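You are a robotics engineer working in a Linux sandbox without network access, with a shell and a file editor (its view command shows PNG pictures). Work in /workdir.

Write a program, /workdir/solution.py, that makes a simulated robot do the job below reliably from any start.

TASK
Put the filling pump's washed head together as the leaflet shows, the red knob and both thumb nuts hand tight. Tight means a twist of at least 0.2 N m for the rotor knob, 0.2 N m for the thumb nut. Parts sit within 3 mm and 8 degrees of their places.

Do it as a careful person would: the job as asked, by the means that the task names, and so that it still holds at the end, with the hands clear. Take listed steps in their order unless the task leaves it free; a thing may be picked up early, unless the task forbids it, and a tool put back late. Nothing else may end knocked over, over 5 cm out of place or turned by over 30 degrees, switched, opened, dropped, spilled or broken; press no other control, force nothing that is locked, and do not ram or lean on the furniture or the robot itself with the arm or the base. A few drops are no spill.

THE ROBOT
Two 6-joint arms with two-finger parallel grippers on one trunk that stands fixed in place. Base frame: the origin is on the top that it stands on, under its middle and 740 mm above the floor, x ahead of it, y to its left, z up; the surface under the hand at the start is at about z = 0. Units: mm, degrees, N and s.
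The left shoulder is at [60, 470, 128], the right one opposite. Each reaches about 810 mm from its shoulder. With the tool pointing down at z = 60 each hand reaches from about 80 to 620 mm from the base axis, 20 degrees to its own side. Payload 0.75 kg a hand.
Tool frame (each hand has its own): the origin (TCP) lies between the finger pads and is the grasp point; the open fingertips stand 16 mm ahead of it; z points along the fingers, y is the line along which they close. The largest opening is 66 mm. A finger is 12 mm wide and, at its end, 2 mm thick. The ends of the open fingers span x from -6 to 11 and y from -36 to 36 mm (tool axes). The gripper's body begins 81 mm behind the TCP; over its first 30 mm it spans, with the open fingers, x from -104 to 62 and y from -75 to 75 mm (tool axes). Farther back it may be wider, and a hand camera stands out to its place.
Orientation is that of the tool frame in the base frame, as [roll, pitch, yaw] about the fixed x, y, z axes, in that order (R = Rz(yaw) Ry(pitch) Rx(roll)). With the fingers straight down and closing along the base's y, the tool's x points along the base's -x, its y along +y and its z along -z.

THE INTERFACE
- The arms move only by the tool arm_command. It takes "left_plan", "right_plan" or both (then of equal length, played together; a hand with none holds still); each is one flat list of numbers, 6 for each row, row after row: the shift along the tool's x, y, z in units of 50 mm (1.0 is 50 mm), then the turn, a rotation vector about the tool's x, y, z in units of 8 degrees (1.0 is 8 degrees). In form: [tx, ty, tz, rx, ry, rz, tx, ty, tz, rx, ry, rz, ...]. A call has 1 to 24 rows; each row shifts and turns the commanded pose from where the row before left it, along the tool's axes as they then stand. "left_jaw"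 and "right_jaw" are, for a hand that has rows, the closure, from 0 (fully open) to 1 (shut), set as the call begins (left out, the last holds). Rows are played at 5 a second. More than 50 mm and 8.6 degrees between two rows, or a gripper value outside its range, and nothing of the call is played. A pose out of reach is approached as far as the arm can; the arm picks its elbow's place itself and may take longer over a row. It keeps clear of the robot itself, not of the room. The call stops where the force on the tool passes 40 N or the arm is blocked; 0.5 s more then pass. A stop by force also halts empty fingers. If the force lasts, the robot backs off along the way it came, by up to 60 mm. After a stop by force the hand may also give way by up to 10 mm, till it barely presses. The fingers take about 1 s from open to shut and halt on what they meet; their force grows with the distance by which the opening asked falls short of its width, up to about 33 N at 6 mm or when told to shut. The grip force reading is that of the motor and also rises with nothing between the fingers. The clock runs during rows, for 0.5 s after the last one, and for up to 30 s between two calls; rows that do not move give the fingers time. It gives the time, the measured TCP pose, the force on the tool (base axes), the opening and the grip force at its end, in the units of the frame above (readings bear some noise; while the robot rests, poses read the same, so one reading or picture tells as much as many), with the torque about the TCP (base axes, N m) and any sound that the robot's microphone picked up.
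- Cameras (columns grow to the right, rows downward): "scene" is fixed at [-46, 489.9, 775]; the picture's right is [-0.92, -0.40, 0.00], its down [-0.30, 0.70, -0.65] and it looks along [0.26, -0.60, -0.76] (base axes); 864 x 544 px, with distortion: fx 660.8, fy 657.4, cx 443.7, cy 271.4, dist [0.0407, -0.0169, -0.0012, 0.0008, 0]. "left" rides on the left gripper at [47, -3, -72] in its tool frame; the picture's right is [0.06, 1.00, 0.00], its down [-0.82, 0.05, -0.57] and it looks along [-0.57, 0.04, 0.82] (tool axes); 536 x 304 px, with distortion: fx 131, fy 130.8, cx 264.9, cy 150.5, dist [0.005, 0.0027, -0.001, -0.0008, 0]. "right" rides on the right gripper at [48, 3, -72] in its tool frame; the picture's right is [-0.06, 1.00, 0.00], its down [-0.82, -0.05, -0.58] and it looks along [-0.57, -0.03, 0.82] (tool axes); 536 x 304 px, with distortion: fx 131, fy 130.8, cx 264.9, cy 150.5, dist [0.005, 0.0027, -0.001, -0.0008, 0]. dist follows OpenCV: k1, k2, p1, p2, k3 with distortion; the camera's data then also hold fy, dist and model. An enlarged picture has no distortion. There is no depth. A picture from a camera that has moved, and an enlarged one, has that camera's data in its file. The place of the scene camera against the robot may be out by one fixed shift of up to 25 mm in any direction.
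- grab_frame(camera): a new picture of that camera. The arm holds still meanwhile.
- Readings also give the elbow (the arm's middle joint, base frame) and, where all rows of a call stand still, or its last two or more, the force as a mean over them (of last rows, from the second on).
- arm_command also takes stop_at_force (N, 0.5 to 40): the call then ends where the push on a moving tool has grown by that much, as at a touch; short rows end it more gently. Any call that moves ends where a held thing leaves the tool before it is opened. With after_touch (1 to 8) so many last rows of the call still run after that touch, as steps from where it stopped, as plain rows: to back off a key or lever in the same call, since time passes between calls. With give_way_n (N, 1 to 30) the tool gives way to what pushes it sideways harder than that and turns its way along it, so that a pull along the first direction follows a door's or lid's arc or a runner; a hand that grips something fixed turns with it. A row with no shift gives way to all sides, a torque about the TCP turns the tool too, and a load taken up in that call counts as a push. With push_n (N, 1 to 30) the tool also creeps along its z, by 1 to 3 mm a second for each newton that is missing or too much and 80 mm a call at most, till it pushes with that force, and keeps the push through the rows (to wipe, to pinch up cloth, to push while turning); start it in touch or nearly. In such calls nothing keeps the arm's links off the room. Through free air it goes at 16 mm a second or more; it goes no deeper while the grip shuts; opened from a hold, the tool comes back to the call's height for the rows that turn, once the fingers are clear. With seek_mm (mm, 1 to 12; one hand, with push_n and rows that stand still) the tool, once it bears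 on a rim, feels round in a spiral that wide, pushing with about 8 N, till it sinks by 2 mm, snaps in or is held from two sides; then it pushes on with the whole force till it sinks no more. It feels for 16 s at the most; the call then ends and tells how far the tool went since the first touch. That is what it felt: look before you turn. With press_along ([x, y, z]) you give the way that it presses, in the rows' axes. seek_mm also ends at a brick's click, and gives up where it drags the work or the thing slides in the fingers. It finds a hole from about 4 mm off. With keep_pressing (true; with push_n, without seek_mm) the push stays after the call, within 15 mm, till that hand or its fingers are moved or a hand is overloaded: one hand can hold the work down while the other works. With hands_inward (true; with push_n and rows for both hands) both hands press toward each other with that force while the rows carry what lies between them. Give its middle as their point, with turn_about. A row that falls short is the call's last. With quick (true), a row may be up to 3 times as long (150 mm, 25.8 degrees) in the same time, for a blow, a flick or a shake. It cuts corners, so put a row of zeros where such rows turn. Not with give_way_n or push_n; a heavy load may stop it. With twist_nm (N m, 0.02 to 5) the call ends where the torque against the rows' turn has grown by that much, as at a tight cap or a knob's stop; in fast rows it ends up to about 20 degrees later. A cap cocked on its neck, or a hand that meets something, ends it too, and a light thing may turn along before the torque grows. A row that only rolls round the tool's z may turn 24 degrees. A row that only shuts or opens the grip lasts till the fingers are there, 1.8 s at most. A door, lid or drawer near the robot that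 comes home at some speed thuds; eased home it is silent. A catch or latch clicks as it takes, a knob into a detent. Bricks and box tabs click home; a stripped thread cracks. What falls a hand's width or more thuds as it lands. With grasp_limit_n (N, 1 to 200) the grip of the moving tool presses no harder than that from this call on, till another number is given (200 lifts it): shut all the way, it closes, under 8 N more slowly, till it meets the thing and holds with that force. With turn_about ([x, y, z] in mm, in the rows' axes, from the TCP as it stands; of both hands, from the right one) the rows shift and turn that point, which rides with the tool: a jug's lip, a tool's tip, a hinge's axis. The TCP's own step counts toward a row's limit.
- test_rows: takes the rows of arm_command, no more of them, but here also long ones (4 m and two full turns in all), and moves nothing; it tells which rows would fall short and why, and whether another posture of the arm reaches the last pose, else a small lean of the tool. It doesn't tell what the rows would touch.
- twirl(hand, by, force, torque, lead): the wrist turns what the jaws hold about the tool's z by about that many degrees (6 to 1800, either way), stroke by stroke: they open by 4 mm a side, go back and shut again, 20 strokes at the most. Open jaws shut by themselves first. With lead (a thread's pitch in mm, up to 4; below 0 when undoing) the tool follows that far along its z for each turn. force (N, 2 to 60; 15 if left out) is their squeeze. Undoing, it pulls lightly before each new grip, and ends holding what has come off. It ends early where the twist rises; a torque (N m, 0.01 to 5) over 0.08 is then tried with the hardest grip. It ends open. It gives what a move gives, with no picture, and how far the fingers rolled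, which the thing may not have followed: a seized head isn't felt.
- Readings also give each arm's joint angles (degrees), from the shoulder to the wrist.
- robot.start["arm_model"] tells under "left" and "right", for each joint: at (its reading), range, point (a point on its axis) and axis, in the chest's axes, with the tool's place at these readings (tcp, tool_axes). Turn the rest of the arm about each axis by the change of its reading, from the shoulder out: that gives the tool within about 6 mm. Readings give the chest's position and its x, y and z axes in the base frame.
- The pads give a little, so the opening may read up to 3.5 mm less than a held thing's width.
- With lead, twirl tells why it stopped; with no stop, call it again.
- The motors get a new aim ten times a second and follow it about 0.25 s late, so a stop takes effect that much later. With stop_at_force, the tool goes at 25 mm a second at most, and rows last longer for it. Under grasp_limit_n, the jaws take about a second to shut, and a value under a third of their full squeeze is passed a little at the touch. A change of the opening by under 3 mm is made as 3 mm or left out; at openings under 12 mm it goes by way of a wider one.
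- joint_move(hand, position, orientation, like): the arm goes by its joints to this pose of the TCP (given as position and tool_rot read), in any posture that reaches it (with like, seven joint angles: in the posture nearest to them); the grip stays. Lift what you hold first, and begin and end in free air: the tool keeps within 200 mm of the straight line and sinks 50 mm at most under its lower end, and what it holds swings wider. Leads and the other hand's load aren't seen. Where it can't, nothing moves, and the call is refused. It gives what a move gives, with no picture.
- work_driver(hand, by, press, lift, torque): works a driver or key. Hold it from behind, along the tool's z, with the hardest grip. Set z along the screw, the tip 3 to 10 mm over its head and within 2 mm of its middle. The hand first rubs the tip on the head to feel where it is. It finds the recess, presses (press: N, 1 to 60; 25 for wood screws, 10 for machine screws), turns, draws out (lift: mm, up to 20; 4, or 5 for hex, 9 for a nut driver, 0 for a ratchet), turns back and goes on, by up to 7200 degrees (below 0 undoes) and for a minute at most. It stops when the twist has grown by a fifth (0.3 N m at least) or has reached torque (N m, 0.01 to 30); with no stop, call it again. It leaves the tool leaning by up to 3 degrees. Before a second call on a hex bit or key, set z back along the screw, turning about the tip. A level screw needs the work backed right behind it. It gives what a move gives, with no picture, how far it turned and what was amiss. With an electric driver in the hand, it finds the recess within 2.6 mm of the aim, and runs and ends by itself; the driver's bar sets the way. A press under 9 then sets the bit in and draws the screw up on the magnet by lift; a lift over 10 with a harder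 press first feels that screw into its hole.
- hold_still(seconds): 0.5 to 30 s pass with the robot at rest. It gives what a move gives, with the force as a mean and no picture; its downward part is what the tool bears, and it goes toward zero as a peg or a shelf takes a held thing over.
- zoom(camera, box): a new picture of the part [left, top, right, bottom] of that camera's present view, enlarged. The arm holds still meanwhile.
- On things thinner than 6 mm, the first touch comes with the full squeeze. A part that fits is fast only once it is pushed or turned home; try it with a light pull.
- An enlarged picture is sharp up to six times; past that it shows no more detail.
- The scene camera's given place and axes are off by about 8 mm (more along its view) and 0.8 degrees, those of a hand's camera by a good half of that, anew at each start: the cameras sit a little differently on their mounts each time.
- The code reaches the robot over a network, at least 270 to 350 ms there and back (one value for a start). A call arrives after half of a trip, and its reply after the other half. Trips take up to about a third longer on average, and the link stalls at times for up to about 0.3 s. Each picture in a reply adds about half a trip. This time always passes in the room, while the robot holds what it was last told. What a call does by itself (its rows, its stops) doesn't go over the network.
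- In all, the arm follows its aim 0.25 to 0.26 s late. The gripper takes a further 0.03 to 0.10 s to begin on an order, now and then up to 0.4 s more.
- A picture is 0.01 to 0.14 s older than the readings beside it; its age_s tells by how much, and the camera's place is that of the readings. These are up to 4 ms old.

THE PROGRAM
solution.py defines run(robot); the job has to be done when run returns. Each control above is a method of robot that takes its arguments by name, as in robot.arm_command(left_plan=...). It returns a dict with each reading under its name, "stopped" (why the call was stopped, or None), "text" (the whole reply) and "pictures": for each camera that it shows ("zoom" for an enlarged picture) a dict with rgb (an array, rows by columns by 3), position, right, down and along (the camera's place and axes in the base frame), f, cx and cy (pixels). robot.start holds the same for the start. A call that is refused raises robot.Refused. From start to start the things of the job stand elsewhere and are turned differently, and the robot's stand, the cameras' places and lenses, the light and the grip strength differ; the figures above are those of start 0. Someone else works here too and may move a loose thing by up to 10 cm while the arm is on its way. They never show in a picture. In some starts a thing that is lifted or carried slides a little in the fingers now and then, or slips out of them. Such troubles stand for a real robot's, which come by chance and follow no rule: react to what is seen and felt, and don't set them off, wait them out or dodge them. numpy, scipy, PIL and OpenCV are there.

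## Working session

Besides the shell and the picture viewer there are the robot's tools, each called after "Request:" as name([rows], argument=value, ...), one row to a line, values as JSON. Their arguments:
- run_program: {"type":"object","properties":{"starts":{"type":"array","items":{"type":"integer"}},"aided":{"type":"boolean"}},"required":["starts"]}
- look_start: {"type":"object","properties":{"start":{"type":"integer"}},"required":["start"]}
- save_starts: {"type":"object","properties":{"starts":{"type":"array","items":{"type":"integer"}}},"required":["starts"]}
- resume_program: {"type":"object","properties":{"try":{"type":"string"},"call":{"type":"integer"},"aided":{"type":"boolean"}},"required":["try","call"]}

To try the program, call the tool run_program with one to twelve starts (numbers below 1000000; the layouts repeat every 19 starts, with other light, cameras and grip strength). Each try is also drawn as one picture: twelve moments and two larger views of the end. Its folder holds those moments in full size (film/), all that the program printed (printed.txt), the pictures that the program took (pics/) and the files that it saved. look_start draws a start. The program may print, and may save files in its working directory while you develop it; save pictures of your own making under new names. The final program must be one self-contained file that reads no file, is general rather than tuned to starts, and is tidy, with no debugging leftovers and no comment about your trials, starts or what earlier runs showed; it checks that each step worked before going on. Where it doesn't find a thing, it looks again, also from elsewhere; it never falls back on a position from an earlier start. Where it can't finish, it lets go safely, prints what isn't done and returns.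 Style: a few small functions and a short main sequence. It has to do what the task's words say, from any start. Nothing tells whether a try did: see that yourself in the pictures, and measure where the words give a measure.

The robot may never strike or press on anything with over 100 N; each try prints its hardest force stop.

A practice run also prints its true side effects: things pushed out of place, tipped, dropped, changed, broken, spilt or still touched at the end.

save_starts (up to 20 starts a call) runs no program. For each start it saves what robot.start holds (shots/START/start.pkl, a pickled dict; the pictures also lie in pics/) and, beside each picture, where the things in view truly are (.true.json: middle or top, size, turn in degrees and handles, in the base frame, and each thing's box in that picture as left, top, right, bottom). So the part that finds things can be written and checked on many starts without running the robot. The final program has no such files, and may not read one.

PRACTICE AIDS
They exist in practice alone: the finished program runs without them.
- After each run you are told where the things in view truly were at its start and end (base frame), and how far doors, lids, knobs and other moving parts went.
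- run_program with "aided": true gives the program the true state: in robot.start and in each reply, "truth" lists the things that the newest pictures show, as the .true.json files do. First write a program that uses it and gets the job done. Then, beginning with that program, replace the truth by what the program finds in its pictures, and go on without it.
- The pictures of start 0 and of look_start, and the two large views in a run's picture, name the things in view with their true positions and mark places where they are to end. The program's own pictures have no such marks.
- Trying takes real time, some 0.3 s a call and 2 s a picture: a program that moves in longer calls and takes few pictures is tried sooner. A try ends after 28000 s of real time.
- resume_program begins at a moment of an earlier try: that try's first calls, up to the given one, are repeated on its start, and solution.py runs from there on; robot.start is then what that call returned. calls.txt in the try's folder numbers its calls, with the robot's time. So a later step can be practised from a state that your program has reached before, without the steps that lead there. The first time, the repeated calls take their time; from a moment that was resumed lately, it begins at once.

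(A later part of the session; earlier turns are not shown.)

View /tmp/m.png

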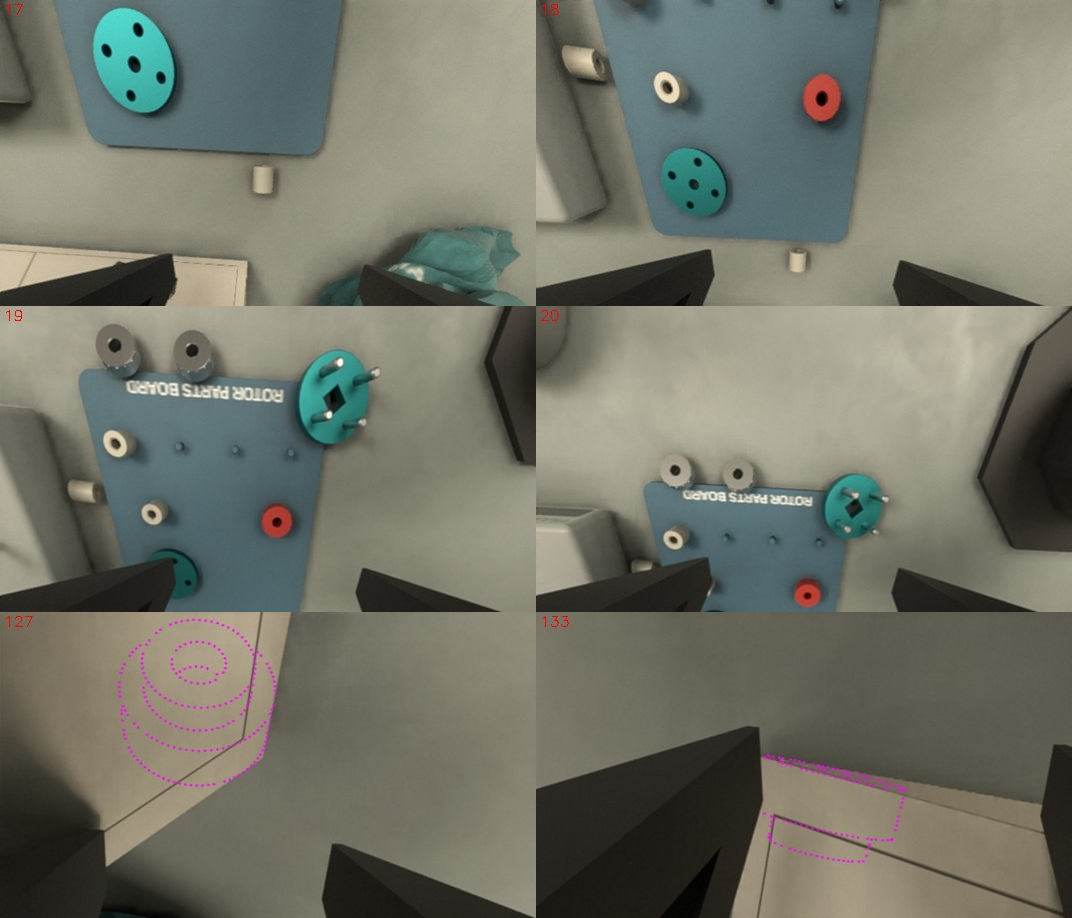

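```bash
cd /workdir; wc -l dev/*.py; cat dev/p1_geo.py
```

```text
    77 dev/dims.py
    32 dev/e1.py
    46 dev/e2.py
    30 dev/e3.py
    17 dev/e4.py
    52 dev/e5.py
    13 dev/e6.py
     8 dev/e7.py
    15 dev/e8.py
    13 dev/e9.py
    10 dev/errs.py
    16 dev/errs2.py
    50 dev/fing.py
   262 dev/geo.py
    38 dev/hand.py
   115 dev/hook.py
    21 dev/kin.py
    38 dev/lib0.py
  1239 dev/main.py
    10 dev/mont.py
    22 dev/off.py
   341 dev/p1_geo.py
   165 dev/p2_arm.py
    88 dev/p3_parts.py
    69 dev/p4_find.py
    43 dev/p5_search.py
   100 dev/p6_plan.py
   112 dev/p7_cell.py
   321 dev/p8_work.py
    27 dev/pumpfit.py
     5 dev/sub.py
    20 dev/t1.py
    13 dev/t2.py
    12 dev/t3.py
    23 dev/t4.py
    39 dev/t5.py
     8 dev/t6.py
     7 dev/t7.py
     8 dev/t8.py
  3525 total
"""Puts the filling pump's head together: rotor, four rollers, disc, knob, track, cover, two thumb nuts.

Things are found by fitting the edges of simple solid models to enlarged pictures. Each arm is first
calibrated on its own fingers and on the pump. Poses are 4x4 matrices; units are mm and degrees.
"""
from contextlib import suppress
from dataclasses import dataclass, replace
from functools import lru_cache
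from itertools import product

import cv2
import numpy as np
from numpy.lib.stride_tricks import sliding_window_view
from scipy.optimize import least_squares
from scipy.spatial.transform import Rotation

inv, norm = np.linalg.inv, np.linalg.norm
UP = np.array([0.0, 0.0, 1.0])


class Trouble(Exception):
    """A step that did not work."""


# ---------------------------------------------------------------- poses

def pose(at=(0, 0, 0), turn=(0, 0, 0)):
    """A pose from a place and a rotation vector."""
    T = np.eye(4)
    T[:3, :3] = cv2.Rodrigues(np.radians(np.array(turn, float)))[0]
    T[:3, 3] = at
    return T


def about(axis, angle):
    return pose(turn=np.eye(3)["xyz".index(axis)] * angle)


def turn_of(T):
    return np.degrees(cv2.Rodrigues(np.ascontiguousarray(T[:3, :3]))[0][:, 0])


def tilt_of(T):
    return np.degrees(np.arccos(np.clip(T[2, 2], -1, 1)))


def carry(T, points):
    return np.asarray(points, float) @ T[:3, :3].T + T[:3, 3]


def moved(T, shift=(0, 0, 0), turn=(0, 0, 0), pivot=None):
    """T turned about a point (its own origin by default) and shifted, in the outer axes."""
    pivot = T[:3, 3] if pivot is None else np.asarray(pivot)
    return pose(pivot + shift, turn) @ pose(-pivot) @ T


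def swing(a, b):
    """The shortest rotation vector that takes direction a to direction b."""
    axis = np.cross(a, b)
    return np.degrees(np.arctan2(norm(axis), a @ b)) * axis / (norm(axis) + 1e-12)


def wrap(angle, period=360):
    return (angle + period / 2) % period - period / 2


DOWN = about("y", 180)


# ---------------------------------------------------------------- solid models

def box(hx, hy, r=0.01, x=0, y=0, bevel=0):
    return (x, y, hx, hy, r, bevel)


def disc(r, x=0, y=0, bevel=0):
    return (x, y, r, r, r, bevel)


def outside(shape, p):
    """Signed distance of points from a rounded rectangle."""
    x, y, hx, hy, r, _ = shape
    a, b = np.abs(p[..., 0] - x) - hx + r, np.abs(p[..., 1] - y) - hy + r
    return np.hypot(np.maximum(a, 0), np.maximum(b, 0)) + np.minimum(np.maximum(a, b), 0) - r


def section(loops, p, under_top=9.0):
    """Signed distance of points from an outline with holes, whose top edges may be bevelled."""
    d = outside(loops[0], p) + np.maximum(loops[0][5] - under_top, 0)
    for hole in loops[1:]:
        d = np.maximum(d, np.maximum(hole[5] - under_top, 0) - outside(hole, p))
    return d


def rim(shape, step):
    """Points round a rounded rectangle, and the outward normals there."""
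    x, y, hx, hy, r, _ = shape
    a = (np.arange(4)[:, None] + np.linspace(0, 1, 17)).ravel() * np.pi / 2
    n = np.c_[np.cos(a), np.sin(a)]
    p = np.repeat([[1, 1], [-1, 1], [-1, -1], [1, -1]], 17, 0) * [hx - r, hy - r] + r * n + [x, y]
    ring = np.c_[p, n][np.arange(69) % 68]
    s = np.r_[0, np.cumsum(norm(np.diff(ring[:, :2], axis=0), axis=1))]
    count = max(16, round(s[-1] / step))
    out = np.stack([np.interp((np.arange(count) + 0.5) * s[-1] / count, s, c) for c in ring.T], 1)
    return out[:, :2], out[:, 2:]


class Model:
    """A thing made of upright prisms, each given as (bottom, top, outline, holes...)."""

    def __init__(self, solids, step=1.5):
        self.solids, self.walls, rims = solids, [], []
        for z0, z1, *loops in solids:
            for k, shape in enumerate(loops):
                p, n = rim(shape, step)
                keep = np.abs(section(loops, p)) < 0.1
                p, n, bevel = p[keep], n[keep], shape[5]
                for z, out in [(z0, 0), (z1 - bevel, 0)] + [(z1, bevel if k else -bevel)] * (bevel > 0):
                    rims.append(np.c_[p + out * n, np.full(len(p), z), -n[:, 1], n[:, 0], np.zeros(len(p))])
            if z1 - z0 > 3:
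                heights = np.linspace(z0 + 0.7, z1 - 0.7 - loops[0][5], int((z1 - z0) / step) + 1)
                self.walls.append((loops[0], heights))
        self.rims = np.vstack(rims)
        self.points = self.rims[:, :3]
        self.middle = (self.points.min(0) + self.points.max(0)) / 2
        self.radius = norm(self.points - self.middle, axis=1).max()

    def distance(self, p):
        """Roughly how far points lie outside the thing."""
        return np.min([np.maximum(section(loops, p), np.maximum(z0 - p[..., 2], p[..., 2] - z1))
                       for z0, z1, *loops in self.solids], 0)

    def edges(self, eye):
        """Points and directions of the rims, and of the walls' outlines as seen from eye."""
        out = [self.rims]
        for (x, y, hx, hy, r, _), z in self.walls:
            corners = np.array([[1, 1], [-1, 1], [-1, -1], [1, -1]]) * [hx - r, hy - r] + [x, y]
            if r > 0.9:
                d = eye[:2] - corners
                toward = np.arctan2(d[:, 1], d[:, 0])
                off = wrap(toward - toward[0], 2 * np.pi)
                ends = [off.argmin(), off.argmax()]
                a = toward[ends] + np.arccos(np.minimum(r / (norm(d[ends], axis=1) + 1e-9), 1)) * [1, -1]
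                corners = corners[ends] + r * np.c_[np.cos(a), np.sin(a)]
            line = np.zeros((len(corners), len(z), 6))
            line[..., :2], line[..., 2], line[..., 5] = corners[:, None], z, 1
            out.append(line.reshape(-1, 6))
        return np.vstack(out)

    def hides(self, points, eye):
        """Which of the points the thing hides from eye (all in its own frame)."""
        hidden = np.zeros(len(points), bool)
        ray = eye - points
        ray = ray / norm(ray, axis=1)[:, None] + 1e-9
        for z0, z1, *loops in self.solids:
            x, y, hx, hy = loops[0][:4]
            a, b = ([x - hx, y - hy, z0] - points) / ray, ([x + hx, y + hy, z1] - points) / ray
            enter, leave = np.maximum(np.minimum(a, b).max(1), 0.3), np.maximum(a, b).min(1)
            i = np.flatnonzero((leave > enter + 0.05) & ~hidden)
            if len(i):
                t = enter[i, None] + (leave - enter)[i, None] * np.linspace(0.02, 0.98, 9)
                p = points[i, None] + t[..., None] * ray[i, None]
                hidden[i] = (section(loops, p, z1 - p[..., 2]) < -0.12).any(1)
        return hidden


class Group:
    """Several models, each at its own pose, that are fitted as one."""

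    def __init__(self, members):
        self.members = members
        self.points = np.vstack([carry(X, model.points) for model, X in members])
        self.middle = (self.points.min(0) + self.points.max(0)) / 2

    def edges(self, eye):
        parts = [(model.edges(carry(inv(X), eye)), X) for model, X in self.members]
        return np.vstack([np.c_[carry(X, e[:, :3]), e[:, 3:] @ X[:3, :3].T] for e, X in parts])

    def hides(self, points, eye):
        return np.any([model.hides(carry(inv(X), points), carry(inv(X), eye)) for model, X in self.members], 0)


class Fingers:
    """The outline of both fingers as the hand's camera sees it, in the tool's frame."""
    OUTLINE = np.array([[18, 125, -35], [18, 25.2, -35], [15.2, 18.25, -20], [8.5, 1.6, 16], [8.5, 0, 16],
                        [-1.4, 0, 16], [-14.6, 3.6, -20], [-33, 8.6, -70], [-33, 125, -70]])
    middle = np.array([0, 0, 16])

    def __init__(self, gap):
        self.outlines = [(self.OUTLINE + [0, gap / 2, 0]) * [1, side, 1] for side in (1, -1)]

    def edges(self, eye):
        t = np.linspace(0.05, 0.95, 20)[:, None]
        return np.vstack([np.c_[a + t * (b - a), np.tile((b - a) / norm(b - a), (len(t), 1))]
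                          for line in self.outlines for a, b in line[[[2, 3], [4, 5], [5, 6]]]])

    def hides(self, points, eye):
        return np.zeros(len(points), bool)


# ---------------------------------------------------------------- fitting models to pictures

FAINT = 0.012  # the change of log brightness per pixel at which an edge begins to count


def sample(image, pixels, mode=cv2.INTER_LINEAR):
    return cv2.remap(image, pixels.astype(np.float32), None, mode)


def camera_of(picture):
    T = pose(picture["position"])
    T[:3, :3] = Rotation.from_matrix(np.array([picture[k] for k in ("right", "down", "along")]).T).as_matrix()
    return T


class View:
    """An enlarged picture, with the pose of its camera."""

    def __init__(self, picture, camera):
        self.rgb, self.camera, self.maps = picture["rgb"], camera, {}
        self.f, self.centre = picture["f"], np.array([picture["cx"], picture["cy"]])
        self.tone = cv2.GaussianBlur(np.log(self.rgb.astype(np.float32) + 30), (0, 0), 0.8)
        self.free = np.zeros(self.rgb.shape[:2], np.uint8)
        self.free[3:-3, 3:-3] = 1

    def pixel(self, points):
        p = (points - self.camera[:3, 3]) @ self.camera[:3, :3]
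        return self.f * p[..., :2] / np.maximum(p[..., 2:], 1) + self.centre

    def scale(self, point):
        """Pixels to the millimetre at that point."""
        return self.f / max((point - self.camera[:3, 3]) @ self.camera[:3, 2], 1)

    def shift(self, point, pixels):
        """The step that moves a point by so many pixels: a level one, unless the camera sees it from the side."""
        old = point - self.camera[:3, 3]
        new = old + self.camera[:3, :2] @ pixels / self.scale(point)
        return new * (old[2] / new[2] if new[2] < -0.3 * norm(new) else 1) - old

    def shows(self, points):
        return sample(self.free, self.pixel(points).reshape(1, -1, 2), cv2.INTER_NEAREST)[0] > 0

    def blank(self, outline):
        corners = [np.int32(self.pixel(outline))]
        cv2.polylines(cv2.fillPoly(self.free, corners, 0), corners, True, 0, 9)

    def in_sight(self, points, blockers):
        """The numbers of the points that nothing hides."""
        i = np.flatnonzero(self.shows(points))
        for model, X in blockers:
            i = i[~model.hides(carry(inv(X), points[i]), carry(inv(X), self.camera[:3, 3]))]
        return i

    def contour(self, model, X, blockers=()):
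        """The edge points of a thing at X that should be in sight, with their pixels and normals."""
        edges = model.edges(carry(inv(X), self.camera[:3, 3]))
        P = carry(X, edges[:, :3])
        i = self.in_sight(P, [(model, X), *blockers])
        cells = self.pixel(P[i]) // max(self.scale(carry(X, model.middle)), 2)
        i = i[np.unique(cells @ [1, 9999], return_index=True)[1]]
        uv = self.pixel(P[i])
        along = self.pixel(P[i] + edges[i, 3:] @ X[:3, :3].T * 0.1) - uv
        return edges[i, :3], uv, along[:, ::-1] * [1, -1] / (norm(along, axis=1)[:, None] + 1e-9)

    def peaks(self, uv, n, reach):
        """Offset and weight of each edge met within reach pixels across each contour point."""
        line = uv[:, None] + np.arange(-reach - 2, reach + 3)[:, None] * n[:, None]
        tone = sum(sample(self.tone, line + k * n[:, None, ::-1] * [1, -1]) for k in (-1.5, 0, 1.5)) / 3
        slope = norm(tone[:, 2:] - tone[:, :-2], axis=2) / 2 * sample(self.free, line[:, 1:-1], cv2.INTER_NEAREST)
        a, b, c = slope[:, :-2], slope[:, 1:-1], slope[:, 2:]
        at = np.arange(-reach, reach + 1) + np.clip((c - a) / (2 * (2 * b - a - c) + 1e-9), -0.5, 0.5)
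        return at, ((b >= a) & (b > c)) * b ** 2 / (b ** 2 + (2 * FAINT) ** 2)

    def edge_maps(self, shrink):
        """The picture's edges sorted into 12 directions, at a smaller scale and spread out a little."""
        if shrink not in self.maps:
            small = cv2.resize(self.tone, None, fx=1 / shrink, fy=1 / shrink, interpolation=cv2.INTER_AREA)
            gx, gy = (cv2.Scharr(small, cv2.CV_32F, *d) / 32 for d in ((1, 0), (0, 1)))
            xx, yy, xy = (gx * gx).sum(2), (gy * gy).sum(2), (gx * gy).sum(2)
            angle, power = np.arctan2(2 * xy, xx - yy), xx + yy
            power = power / (power + 0.5 * cv2.blur(power, (7, 7)) + FAINT ** 2)
            power *= cv2.resize(self.free, power.shape[::-1], interpolation=cv2.INTER_NEAREST)
            maps = np.stack([power * np.exp(5 * (np.cos(angle - k * np.pi / 6) - 1)) for k in range(12)])
            self.maps[shrink] = np.float32([cv2.GaussianBlur(m, (0, 0), 0.8) for m in maps - maps.mean(0)])
        return self.maps[shrink]


def refine(view, model, X, blockers, slack, reach):
    """Fit a thing's edges to the picture, within about slack (shift, height, tilt, yaw) of X.

    Gives its pose and the share of its edges that agree with the picture."""
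    prior, total = 1 / np.repeat(slack, [2, 1, 2, 1]) ** 2, np.zeros(6)
    for width in reach:
        P, uv, n = view.contour(model, X, blockers)
        if len(P) < 15:
            return X, 0.0
        at, weight = view.peaks(uv, n, width + 1)
        middle = carry(X, model.middle)
        J = np.stack([((view.pixel(carry(moved(X, d[:3], d[3:], middle), P)) - uv) * n).sum(1) / 0.05
                      for d in np.eye(6) * 0.05], 1)
        step, rows = np.zeros(6), np.arange(len(P))
        for sigma in np.geomspace(width * 0.6, max(width * 0.2, 0.7), 5):
            w = weight * np.exp(-0.5 * ((at - (J @ step)[:, None]) / sigma) ** 2)
            best = w.argmax(1)
            w = w[rows, best]
            A = J.T * w / (4 * sigma ** 2)
            step = np.linalg.solve(A @ J + np.diag(prior), A @ at[rows, best] - prior * total)
        X, total = moved(X, step[:3], step[3:], middle), total + step
    return X, w.sum() / (len(w) + 5)


def match(view, model, guesses, reach, grain=0.7, blockers=(), slack=(8, 8, 8, 8), keep=4):
    """Slide each guess over the picture by up to reach mm and refine the likeliest. Gives the fits, best first."""
    scale = np.median([view.scale(carry(X, model.middle)) for X in guesses])
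    shrink = int(np.clip(round(scale * grain), 1, 12))
    r = min(int(reach * scale / shrink) + 1, 60)
    padded = np.pad(view.edge_maps(shrink), ((0, 0), (r, r + 1), (r, r + 1)))
    windows, found = sliding_window_view(padded, (2 * r + 1, 2 * r + 1), (1, 2)), []
    for X in guesses:
        _, uv, n = view.contour(model, X, blockers)
        if len(uv) < 15:
            continue
        u, v = ((uv + 0.5) / shrink).astype(int).T
        k = np.round(np.arctan2(n[:, 1], n[:, 0]) * 12 / np.pi).astype(int) % 12
        score, middle = windows[k, v, u].sum(0) / (len(k) + 20), carry(X, model.middle)
        for _ in range(2):
            _, top, _, at = cv2.minMaxLoc(score)
            cv2.circle(score, at, 4, -1, -1)
            found.append((top, X, middle, (np.array(at) - r) * shrink))
    fits = []
    for _, X, middle, slide in sorted(found, key=lambda f: -f[0])[:keep]:
        X = moved(X, view.shift(middle, slide))
        fits.append(refine(view, model, X, blockers, slack, (3 * shrink + 2, 2 * shrink + 1, 4, 3)))
    return sorted(fits, key=lambda f: -f[1]) or [(guesses[0], 0.0)]


def spread(X, shifts=(0,), heights=(0,), yaws=(0,), pivot=None):
    """Guesses round the pose X."""
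    return [moved(X, (x, y, z), UP * yaw, pivot) for x, y, z, yaw in product(shifts, shifts, heights, yaws)]
```

```bash
cd /workdir; cat dev/p2_arm.py dev/p3_parts.py
```

```text
# ---------------------------------------------------------------- the arms

UPPER_ARM, FOREARM, HAND = 305.9, 300.0, 199.7
JOINT_RANGE = np.array([[-170, -88, 14, -150, 18, -168], [170, 80, 164, 150, 123, 168]])
LAG = np.array([0.12, 0.65, 0.4, 0.2, 0.22, 0.15])  # how far a joint's command has to lead before it follows
TRAVEL_HEIGHT = 200


def forward(shoulder, q):
    """The tool's pose at these angles of waist, shoulder, elbow, forearm roll, wrist pitch and wrist roll."""
    T = pose(shoulder, UP * q[0]) @ about("y", q[1]) @ pose(UP * UPPER_ARM, (0, q[2], 0))
    return T @ pose(UP * FOREARM, UP * q[3]) @ about("y", q[4]) @ about("z", q[5]) @ pose(UP * HAND)


def joints(shoulder, T, least_bend=0):
    """The joint angles for a pose of the tool; where it is out of reach, the elbow keeps the least bend."""
    x, y, z = T[:3, 3] - HAND * T[:3, 2] - shoulder
    cosine = (x * x + y * y + z * z - UPPER_ARM ** 2 - FOREARM ** 2) / (2 * UPPER_ARM * FOREARM)
    elbow = np.arccos(min(cosine, np.cos(np.radians(least_bend))))
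    lift = np.arctan2(np.hypot(x, y), z) - np.arctan2(FOREARM * np.sin(elbow), UPPER_ARM + FOREARM * np.cos(elbow))
    q = np.degrees([np.arctan2(y, x), lift, elbow])
    W = (about("z", q[0]) @ about("y", q[1] + q[2])).T @ T
    return np.r_[q, np.degrees([np.arctan2(W[1, 2], W[0, 2]), np.arccos(W[2, 2]), np.arctan2(W[2, 1], -W[2, 0])])]


class Arm:
    """One arm with its hand and camera. Its poses are true ones: the joints' zero errors are taken out."""

    def __init__(self, robot, side):
        self.robot, self.side, self.sign = robot, side, 1 if side == "left" else -1
        self.shoulder = np.array([60, 470 * self.sign, 128])
        self.note(robot.start)
        self.zero_error, self.aim, self.lag = np.zeros(6), self.reading, np.array([-LAG, LAG])
        self.lens = robot.start["pictures"][side]
        given = inv(self.tool) @ camera_of(self.lens)
        self.given_mount = moved(given, np.array([47.5, -2.7 * self.sign, -71]) - given[:3, 3])
        self.camera_bias = self.lens["position"] - (self.tool @ self.given_mount)[:3, 3]
        self.mount = self.given_mount

    def note(self, reply):
        T = pose(reply[self.side + "_position"])
        T[:3, :3] = Rotation.from_euler("xyz", reply[self.side + "_tool_rot"], degrees=True).as_matrix()
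        self.reading, self.gap = joints(self.shoulder, T), reply[self.side + "_finger_gap"]
        self.reply = reply

    @property
    def tool(self):
        return forward(self.shoulder, self.reading + self.zero_error)

    def command(self, rows, gap=None, **options):
        if gap is not None:
            options[self.side + "_jaw"] = float(np.clip(1 - gap / 66, 0, 1))
        for i in range(0, len(rows), 24):
            self.note(self.robot.arm_command(**{self.side + "_plan": np.ravel(rows[i:i + 24]).tolist()}, **options))
            why = self.reply["stopped"] or "out of reach" in self.reply["text"] and f"the {self.side} arm fell short"
            if why:
                self.relax()
                raise Trouble(why)

    def relax(self):
        """Command the pose that holds the hand where it is, so that the commanded pose is known again."""
        self.aim = self.reading + self.lag.mean(0) - self.sag(self.reading)
        T = forward(self.shoulder, self.aim)
        angles = Rotation.from_matrix(T[:3, :3]).as_euler("xyz", degrees=True)
        with suppress(self.robot.Refused):
            self.note(self.robot.joint_move(hand=self.side, position=T[:3, 3].tolist(), orientation=angles.tolist(),
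                                            like=self.reply[self.side + "_joint angles"]))

    def sag(self, q):
        """How far the arm's weight takes the joints past their command."""
        reach = UPPER_ARM * np.sin(np.radians(q[1])) + FOREARM * np.sin(np.radians(q[1] + q[2]))
        return np.array([0, (reach - 200) / 320, 0.5, 0, 0, 0])

    def move(self, *poses, step=45, gap=None):
        """Go through these poses by the joints, step mm to a row, with each joint led by its lag."""
        q, last, rows = self.reading, forward(self.shoulder, self.aim), []
        for T in poses:
            least_bend = JOINT_RANGE[0, 2] + 10 * (T is not poses[-1])
            goal = np.clip(joints(self.shoulder, T, least_bend), *JOINT_RANGE) - self.zero_error
            way = np.clip((goal - q) / 0.12, -1, 1)
            lead = self.lag.mean(0) + way * np.diff(self.lag, axis=0)[0] / 2
            for count in range(int(norm((T - forward(self.shoulder, q + self.zero_error))[:3, 3]) / (step + 8)) + 1, 200):
                aims = [a + lead - self.sag(a) for a in np.linspace(q, goal, count + 1)[1:]]
                path = [last] + [forward(self.shoulder, a) for a in aims]
                steps = np.array([np.r_[S[:3, 3] / 50, turn_of(S) / 8] for S in inv(path[:-1]) @ path[1:]])
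                if norm(steps[:, :3], axis=1).max() < 0.98 and norm(steps[:, 3:], axis=1).max() < 1.05:
                    break
            rows += list(steps)
            q, last, self.aim = goal, path[-1], aims[-1]
        self.command(rows, gap)
        if step < 10:
            learnt = self.lag + np.array([1 - way, 1 + way]) * np.clip(goal - self.reading, -LAG, LAG) / 4
            self.lag = np.clip(learnt, [-2 * LAG, -0.3 * LAG], [0.3 * LAG, 2 * LAG])

    def settle(self, T, across, along, tries):
        """Go to a pose close by, and again until the hand has really got there."""
        for _ in range(tries):
            miss = (self.tool - T)[:3, 3]
            if norm(miss[:2]) < across and abs(miss[2]) < along and norm(turn_of(inv(T) @ self.tool)) < 0.8:
                break
            self.move(T, step=6)

    def near(self, T):
        return norm((self.tool - T)[:3, 3]) < 25 and norm(turn_of(inv(T) @ self.tool)) < 25

    def travel(self, T, gap=None):
        """Go up, across and down to a pose, the last stretch slowly."""
        if not self.near(T):
            high = [moved(P, UP * max(TRAVEL_HEIGHT - P[2, 3], 0)) for P in (self.tool, T)]
            self.move(*high, moved(T, UP * np.clip(TRAVEL_HEIGHT - T[2, 3], 0, 12)), gap=gap)
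            if T[2, 3] >= TRAVEL_HEIGHT:
                return
        self.move(T, step=6, gap=gap)

    def rise(self, by):
        self.move(moved(self.tool, UP * 12), moved(self.tool, UP * by), step=10)

    def park(self):
        spot = pose((300, 400 * self.sign, TRAVEL_HEIGHT)) @ DOWN
        if not self.near(spot):
            self.travel(spot)

    def grip(self, gap, force=200):
        self.command(np.zeros((2, 6)), gap, grasp_limit_n=force)

    def roll(self, to, step=22, **options):
        """Turn the wrist alone to that angle. Tells whether it got there without being stopped."""
        angle = to - self.aim[5]
        count, self.aim = int(abs(angle) / step) + 1, np.r_[self.aim[:5], to]
        with suppress(Trouble):
            self.command([[0, 0, 0, 0, 0, angle / count / 8]] * count, **options)
            return True
        return False

    def look(self, points, margin=10):
        """An enlarged picture that takes in these points, with the fingers blanked out."""
        p = carry(inv(self.tool @ self.mount), points)
        depth = np.maximum(p[:, 2:], 20)
        uv = self.lens["f"] * p[:, :2] / depth + [self.lens["cx"], self.lens["cy"]]
        size, pad = np.array(self.lens["rgb"].shape[1::-1]), self.lens["f"] * margin / depth
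        low, high = np.clip([(uv - pad).min(0), (uv + pad).max(0)], 0, size)
        half = size / 2 * np.clip(((high - low) / size).max(), 1 / 6, 0.6)
        centre = np.clip((low + high) / 2, half, size - half)
        corners = np.r_[centre - half, centre + half].round().astype(int).tolist()
        picture = self.robot.zoom(camera=self.side, box=corners)["pictures"]["zoom"]
        self.reading = joints(self.shoulder, moved(camera_of(picture), -self.camera_bias) @ inv(self.given_mount))
        view = View(picture, self.tool @ self.mount)
        if self.mount is not self.given_mount:
            for outline in Fingers(self.gap).outlines:
                view.blank(carry(self.tool, outline))
        return view

    def find_fingers(self):
        """Find where the camera really sits on the hand."""
        for yaw in (30, -30, 60):
            view = self.look(carry(self.tool, [[5, 45, 16], [5, -45, 16], [-14, 0, -20]]), 12)
            guesses = spread(self.tool, (-12, -4, 4, 12), range(-18, 19, 3))
            X, score = match(view, Fingers(self.gap), guesses, 6, 1.0, slack=(20, 20, 0.3, 0.3), keep=10)[0]
            if score > 0.75:
                self.mount = inv(X) @ view.camera
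                return
            self.move(pose((220, 260 * self.sign, 260), UP * yaw) @ DOWN)
        raise Trouble(f"the {self.side} camera doesn't show the fingers")


# ---------------------------------------------------------------- the things

@dataclass(eq=False)
class Kind:
    name: str
    model: Model
    tint: tuple         # logs of red and of blue over green, and of its least brightness over the picture's
    rests: list         # the turns in which it may lie about
    width: float        # between the fingers
    hold: tuple         # the point of it that is gripped
    depth: float        # how far the fingertips reach past that point
    grips: tuple        # the turns of the hand about it in which it can be gripped
    fits: tuple         # the turns in which it fits
    entry: float        # height of its underside where it meets its guides
    seat: float         # and where it is home
    screwed: bool = False


@dataclass(eq=False)
class Thing:
    kind: Kind
    pose: np.ndarray
    score: float = 1.0

    @property
    def solid(self):
        return self.kind.model, self.pose

    @property
    def middle(self):
        return carry(self.pose, self.kind.model.middle)

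    @property
    def points(self):
        return carry(self.pose, self.kind.model.points)

    @property
    def bottom(self):
        return self.points[:, 2].min()

    def overlaps(self, other):
        return norm(self.middle - other.middle) < 0.65 * max(self.kind.model.radius, other.kind.model.radius) + 6


def rests(yaws, tilts=(0,)):
    return [about("z", yaw) @ about("x", tilt) for tilt in tilts for yaw in yaws]


PINS = [(18.5, 0), (0, 18.5), (-18.5, 0), (0, -18.5)]
STUDS = [(50, 6), (-50, 6)]
DECK = 62.5  # height of the pump's top; the pump's frame lies under its shaft, with y to its back
ANY, QUARTERS = tuple(range(0, 360, 15)), (0, 90, 180, 270)
TEAL, RED, ORANGE = (-0.72, 0, -2), (0.75, -0.08, -2), (0.2, -0.33, -1)
WHITE, STEEL, BLACK = (0.04, -0.07, 0), (0.02, -0.04, -0.5), (0, 0, -3)

BODY = Model([(0, DECK - 1, box(84, 79, 5))], 6)
POSTS = Model([(DECK, 64.1, disc(13.6)), (64.1, 97.3, box(5.7, 5.7)), (97.3, 115.4, disc(3.95, bevel=1))]
              + [(DECK, 124, disc(4, x, y, 1)) for x, y in STUDS])
PUMP = Group([(BODY, pose()), (Model(POSTS.solids, 3), pose())])
BOARD = Model([(0, 6, box(105, 95, 8))] + [(6, 16, disc(3, -60, y)) for y in (-67.5, -22.5, 22.5, 67.5)], 5)

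ROTOR = Kind(
    "rotor", Model([(0, 11.5, disc(27), box(6.5, 6.5))] + [(11.5, 39, disc(3, x, y, 1.2)) for x, y in PINS]),
    TEAL, rests(ANY[:6]), 54, (0, 0, 6), 3, ANY, QUARTERS, 115.4, 64.1)
ROLLER = Kind(
    "roller", Model([(0, 19.8, disc(8.5), disc(3.4, bevel=1))], 1),
    WHITE, rests([0]) + rests(ANY[:12], [90]), 17, (0, 0, 10), 4, ANY, ANY, 103.1, 75.6)
DISC = Kind(
    "disc", Model([(0, 8.9, disc(27), disc(4.4), *[disc(3.4, x, y) for x, y in PINS])]),
    TEAL, rests(ANY[:6]), 54, (0, 0, 5), 3, ANY, QUARTERS, 115.4, 97.3)
KNOB = Kind(
    "knob", Model([(0, 5, disc(7.8), disc(4.3)), (5, 20, disc(13), disc(4.3))], 1),
    RED, rests([0], [0, 180]) + rests(ANY, [90]), 26, (0, 0, 11), 5, ANY, ANY, 115.4, 106.2, screwed=True)
TRACK = Kind(
    "track", Model([(0, 45.5, box(62, 28, 6, y=18), disc(30.5), *[disc(4.6, x, y) for x, y in STUDS]),
                    (12, 44.6, box(10.5, 10.9, 1, y=56.8))], 2),
    BLACK, rests(range(0, 360, 8)), 21, (0, 61.5, 33), 7, (90, 270), (0,), 124, DECK)
COVER = Kind(
    "cover", Model([(0, 4.5, box(62, 41, 8.3, y=5), disc(16.5), *[disc(4.7, x, y) for x, y in STUDS]),
                    (4.5, 24, box(17.5, 6.6, 1.5, y=33))], 2),
    ORANGE, rests(range(0, 360, 8)), 35, (0, 33, 14), 5, (90, 270), (0,), 124, 108)
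NUT = Kind(
    "thumb nut", Model([(0, 5, disc(9), disc(4.3)), (5, 14, disc(13), disc(4.3))], 1),
    STEEL, rests([0], [0, 180]) + rests(ANY[::3], [22, 44]) + rests(ANY[::2], [90]), 26, (0, 0, 9), 5.5, ANY, ANY, 124, 112.5, screwed=True)
SEQUENCE = [ROTOR, ROLLER, ROLLER, ROLLER, ROLLER, DISC, KNOB, TRACK, COVER, NUT, NUT]
KINDS = [TRACK, COVER, DISC, ROTOR, KNOB, NUT, ROLLER]  # the easiest to tell come first
```

```bash
cd /workdir; cat dev/p4_find.py dev/p5_search.py dev/p6_plan.py
```

```text
# ---------------------------------------------------------------- finding the pump

def locate_pump(robot):
    """Likely poses of the pump, from the scene camera."""
    height, width = robot.start["pictures"]["scene"]["rgb"].shape[:2]
    picture = robot.zoom(camera="scene", box=[0, 0, width, height])["pictures"]["zoom"]
    view = View(picture, camera_of(picture))
    guesses = [pose((x, y, 0), UP * yaw) for x, y, yaw in product((160, 260, 360), (-100, 0, 100), range(0, 360, 6))]
    return match(view, PUMP, guesses, 60, grain=2.5, slack=(15, 15, 1.5, 1.5), keep=8)


def heading(arm, point):
    x, y, _ = point - arm.shoulder
    return np.degrees(np.arctan2(y, x))


def viewpoint(arm, point, back, lean=0, side=0, roll=0):
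    """A pose of the hand that looks at a point from back mm away, leaning toward the arm's own shoulder."""
    facing = pose(point, UP * (heading(arm, point) + side))
    return facing @ about("y", -lean) @ about("z", roll - side) @ DOWN @ pose(-UP * back)


def solve_zero_errors(arms, sightings, pump):
    """Set the arms' zero errors so that all sightings agree on one level pump. Gives the pump's pose."""
    def placed(x):
        return pose((x[0], x[1], 0), UP * x[2])

    def misfit(x):
        errors = dict(zip(arms, x[3:].reshape(-1, 6)))
        misses = [inv(placed(x)) @ forward(arm.shoulder, q + errors[arm]) @ seen for arm, q, seen in sightings]
        return np.r_[np.ravel([np.r_[(carry(M, UP * 95) - UP * 95) / 0.4, turn_of(M) / 0.2] for M in misses]), x[3:] / 2]

    start = np.r_[pump[:2, 3], np.degrees(np.arctan2(pump[1, 0], pump[0, 0])), *[arm.zero_error for arm in arms]]
    x = least_squares(misfit, start, loss="soft_l1").x
    for arm, error in zip(arms, x[3:].reshape(-1, 6)):
        arm.zero_error = error
    return placed(x)


def sight_pump(arm, pump, rough):
    """The pump's pose as the hand's camera sees it, or None."""
    view = arm.look(carry(pump, POSTS.points), 35 if rough else 15)
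    if rough:
        guesses = spread(pump, (-30, -10, 10, 30), (-10, 10), (-4, 4, 176, 184), carry(pump, (0, 3, 0)))
    else:
        guesses = spread(pump, (-7, 7), (-6, 0, 6), (-2, 2))
    X, score = match(view, POSTS, guesses, 12, grain=1.5, slack=(15, 15, 8, 8), keep=10)[0]
    return X if score > 0.55 else None


def calibrate(arms, pump):
    """Look at the pump from several sides with each arm. Gives its pose."""
    sightings = []
    for arm in arms:
        count = 0
        for stance in [(110, 25, 0, 0), (90, 28, 45, 80), (220, 45, 0, 0), (90, 28, -45, -80), (130, 35, 20, -40)]:
            arm.travel(viewpoint(arm, carry(pump, UP * 90), *stance))
            seen = sight_pump(arm, pump, rough=count == 0)
            if seen is not None:
                sightings.append((arm, arm.reading, inv(arm.tool) @ seen))
                pump, count = solve_zero_errors(arms, sightings, seen), count + 1
            if count == 4:
                break
        arm.park()
        if count < 2:
            raise Trouble("the pump wasn't found")
    return pump


# ---------------------------------------------------------------- finding the parts

def tinted(view, kind):
    """Which pixels have the colour of that kind of part."""
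    green = view.tone[..., 1]
    hue = view.tone[..., [0, 2]] - green[..., None]
    return (norm(hue - kind.tint[:2], axis=2) < 0.22) & (green > np.median(green) + kind.tint[2])


def share_tinted(view, mask, thing):
    """How much of a thing's picture has its colour."""
    patch = np.zeros(mask.shape, np.uint8)
    cv2.fillConvexPoly(patch, cv2.convexHull(np.int32(view.pixel(thing.points))), 1)
    return mask[patch > 0].sum() / (patch.sum() + 1)


def search(view, kind, spots, reach, blockers):
    """The parts of a kind that rest within reach mm of these spots."""
    model, mask, found = kind.model, tinted(view, kind), []
    turns = [moved(T, -np.r_[carry(T, model.middle)[:2], carry(T, model.points)[:, 2].min()]) for T in kind.rests]
    for spot in spots:
        (u, v), r = view.pixel(spot).astype(int), int(view.scale(spot) * (reach + model.radius))
        if not view.shows(spot)[0] or mask[max(v - r, 0):v + r, max(u - r, 0):u + r].sum() < 100:
            continue
        for X, score in match(view, model, [moved(T, spot) for T in turns], reach, 0.9, slack=(5, 5, 15, 15), keep=8):
            thing = Thing(kind, X, score)
            shown = len(view.in_sight(thing.points, blockers)) / len(model.points)
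            if abs(thing.bottom - spot[2]) < 12 and shown > 0.65 and share_tinted(view, mask, thing) > 0.3:
                found.append(Thing(kind, X, score * (0.8 + 0.2 * shown)))
    return found


def sift(found, known, wanted):
    """The known things, and the best of the new finds that don't stand in them or in one another."""
    things = list(known)
    for kind in KINDS:
        finds = sorted((t for t in found if t.kind is kind and t.score > 0.5), key=lambda t: -t.score)
        for thing in finds:
            if sum(t.kind is kind for t in things) < wanted.count(kind) and not any(thing.overlaps(other) for other in things):
                things.append(thing)
    return things


# ---------------------------------------------------------------- choosing a grasp

FINGER = np.array([[-81, -33, 25, 8, 42], [-50, -25, 21, 6, 42], [-35, -20, 18, 5, 25], [16, -1.4, 8.5, 0, 1.6]])
HOUSING = np.array([p for x, y, z in [((-35, 30), (-75, 75), (-125, -81)), ((-104, -35), (-23, 23), (-140, -81)),
                                      ((30, 64), (-12, 12), (-95, -66))]
                    for p in product(np.linspace(*x, 4), np.linspace(*y, 5), z)])
STANDS = Model([(0, 500, disc(50))] + [(0, h, disc(r, 60, y)) for h, r in ((20, 108), (140, 75)) for y in (470, -470)], 50)
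WALL = Model([(0, 282, box(5, 600))], 100)
SPARE = 10  # how much wider than a part the fingers open
HOVER = 12  # how far over its guides a part is lined up


@lru_cache
def hand_points(gap):
    """Points all over the hand, and the room that each should have."""
    points = [HOUSING]
    for z in (16, 12, 8, 3, -3, -10, -18, -26, -35, -43, -50, -65, -81):
        x0, x1, y0, y1 = (np.interp(z, FINGER[:, 0], c) for c in FINGER.T[1:])
        points += [list(product(np.linspace(x0, x1, 4), (side * (y0 + gap / 2), side * (y1 + gap / 2)), [z]))
                   for side in (1, -1)]
    points = np.vstack(points)
    return points, 2.5 + 0.08 * (16 - points[:, 2])


def crowding(points, room, obstacles):
    """A cost for points that come too near the table or other things."""
    gaps = [points[:, 2] + 0.5]
    for model, X in obstacles:
        if norm(points - carry(X, model.middle), axis=1).min() < model.radius + 10:
            gaps.append(model.distance(carry(inv(X), points)) + (0.5 if model is BOARD else 0))
    return sum(max((room - gap).max(), 0) ** 2 for gap in gaps)


def awkwardness(arm, T, rise, gap, obstacles):
    """A cost for having the hand at T, with this opening, and lifting it by rise mm."""
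    cost = (tilt_of(T @ DOWN) / 30) ** 2
    wrist = carry(T, -HAND * UP)
    if T[2, 2] > -0.3 or (wrist[0] < 65 and wrist[1] * arm.sign < 90):
        return np.inf
    for P in (T, moved(T, UP * rise)):
        q = joints(arm.shoulder, P)
        spare = np.minimum(q - JOINT_RANGE[0], JOINT_RANGE[1] - q)
        if spare.min() < 0:
            return np.inf
        cost += np.maximum(1 - spare / [10, 10, 26, 30, 10, 25], 0) ** 2 @ [3, 3, 7, 3, 3, 3] + (q[3] / 90) ** 2
    points, room = hand_points(gap)
    return cost + crowding(carry(T, points), room, obstacles)


@dataclass
class Grasp:
    tool: np.ndarray    # the tool's pose in the part's frame
    lean: float         # the angle between the fingers and the part's axis


def grasps(kind):
    pad = pose((0 if kind.screwed else -3, 0, kind.depth - 16))
    leans = (0, 10, 20, 30) + tuple(range(40, 151, 10)) * (kind.fits is ANY)
    return [Grasp(pose(kind.hold, UP * yaw) @ about("y", lean) @ DOWN @ pad, abs(lean))
            for yaw in kind.grips for lean in sorted({*leans, *np.negative(leans)})]


def alike(thing):
    """The poses that a part's present one can't be told from; a round part gets a level y axis."""
    kind, X = thing.kind, thing.pose
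    if kind.fits is not ANY or not 8 < tilt_of(X) < 172:
        return [X]
    X = X @ about("z", np.degrees(np.arctan2(X[2, 1], X[2, 0])))
    flipped = moved(X, turn=X[:3, 1] * 180, pivot=thing.middle)
    return [X, flipped] if kind is ROLLER and tilt_of(X) > 60 else [X]


@dataclass
class Plan:
    cost: float
    arm: Arm = None
    start: np.ndarray = None
    grasp: Grasp = None
    goal: np.ndarray = None
    final: bool = False


def best_plan(arms, thing, goals, rise, lean_cost, obstacles):
    """The best way to take a part to one of the goals (each a cost and a pose), which it meets from rise mm above."""
    picks = [Plan(awkwardness(arm, X @ grasp.tool, 25, thing.kind.width + SPARE, obstacles + [thing.solid])
                  + lean_cost(grasp.lean) - 0.7 * arm.near(moved(X @ grasp.tool, UP * 30)), arm, X, grasp)
             for arm, X, grasp in product(arms, alike(thing), grasps(thing.kind)) if lean_cost(grasp.lean) < np.inf]
    best, known = Plan(np.inf), {}
    for pick in sorted(picks, key=lambda p: p.cost):
        for cost, goal in goals:
            if pick.cost + cost < best.cost:
                T = goal @ pick.grasp.tool
                key = (pick.arm, *np.round(T.ravel(), 2))
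                if key not in known:
                    known[key] = awkwardness(pick.arm, T, rise, thing.kind.width + 6, obstacles)
                if pick.cost + cost + known[key] < best.cost:
                    best = replace(pick, cost=pick.cost + cost + known[key], goal=goal)
    return best
```

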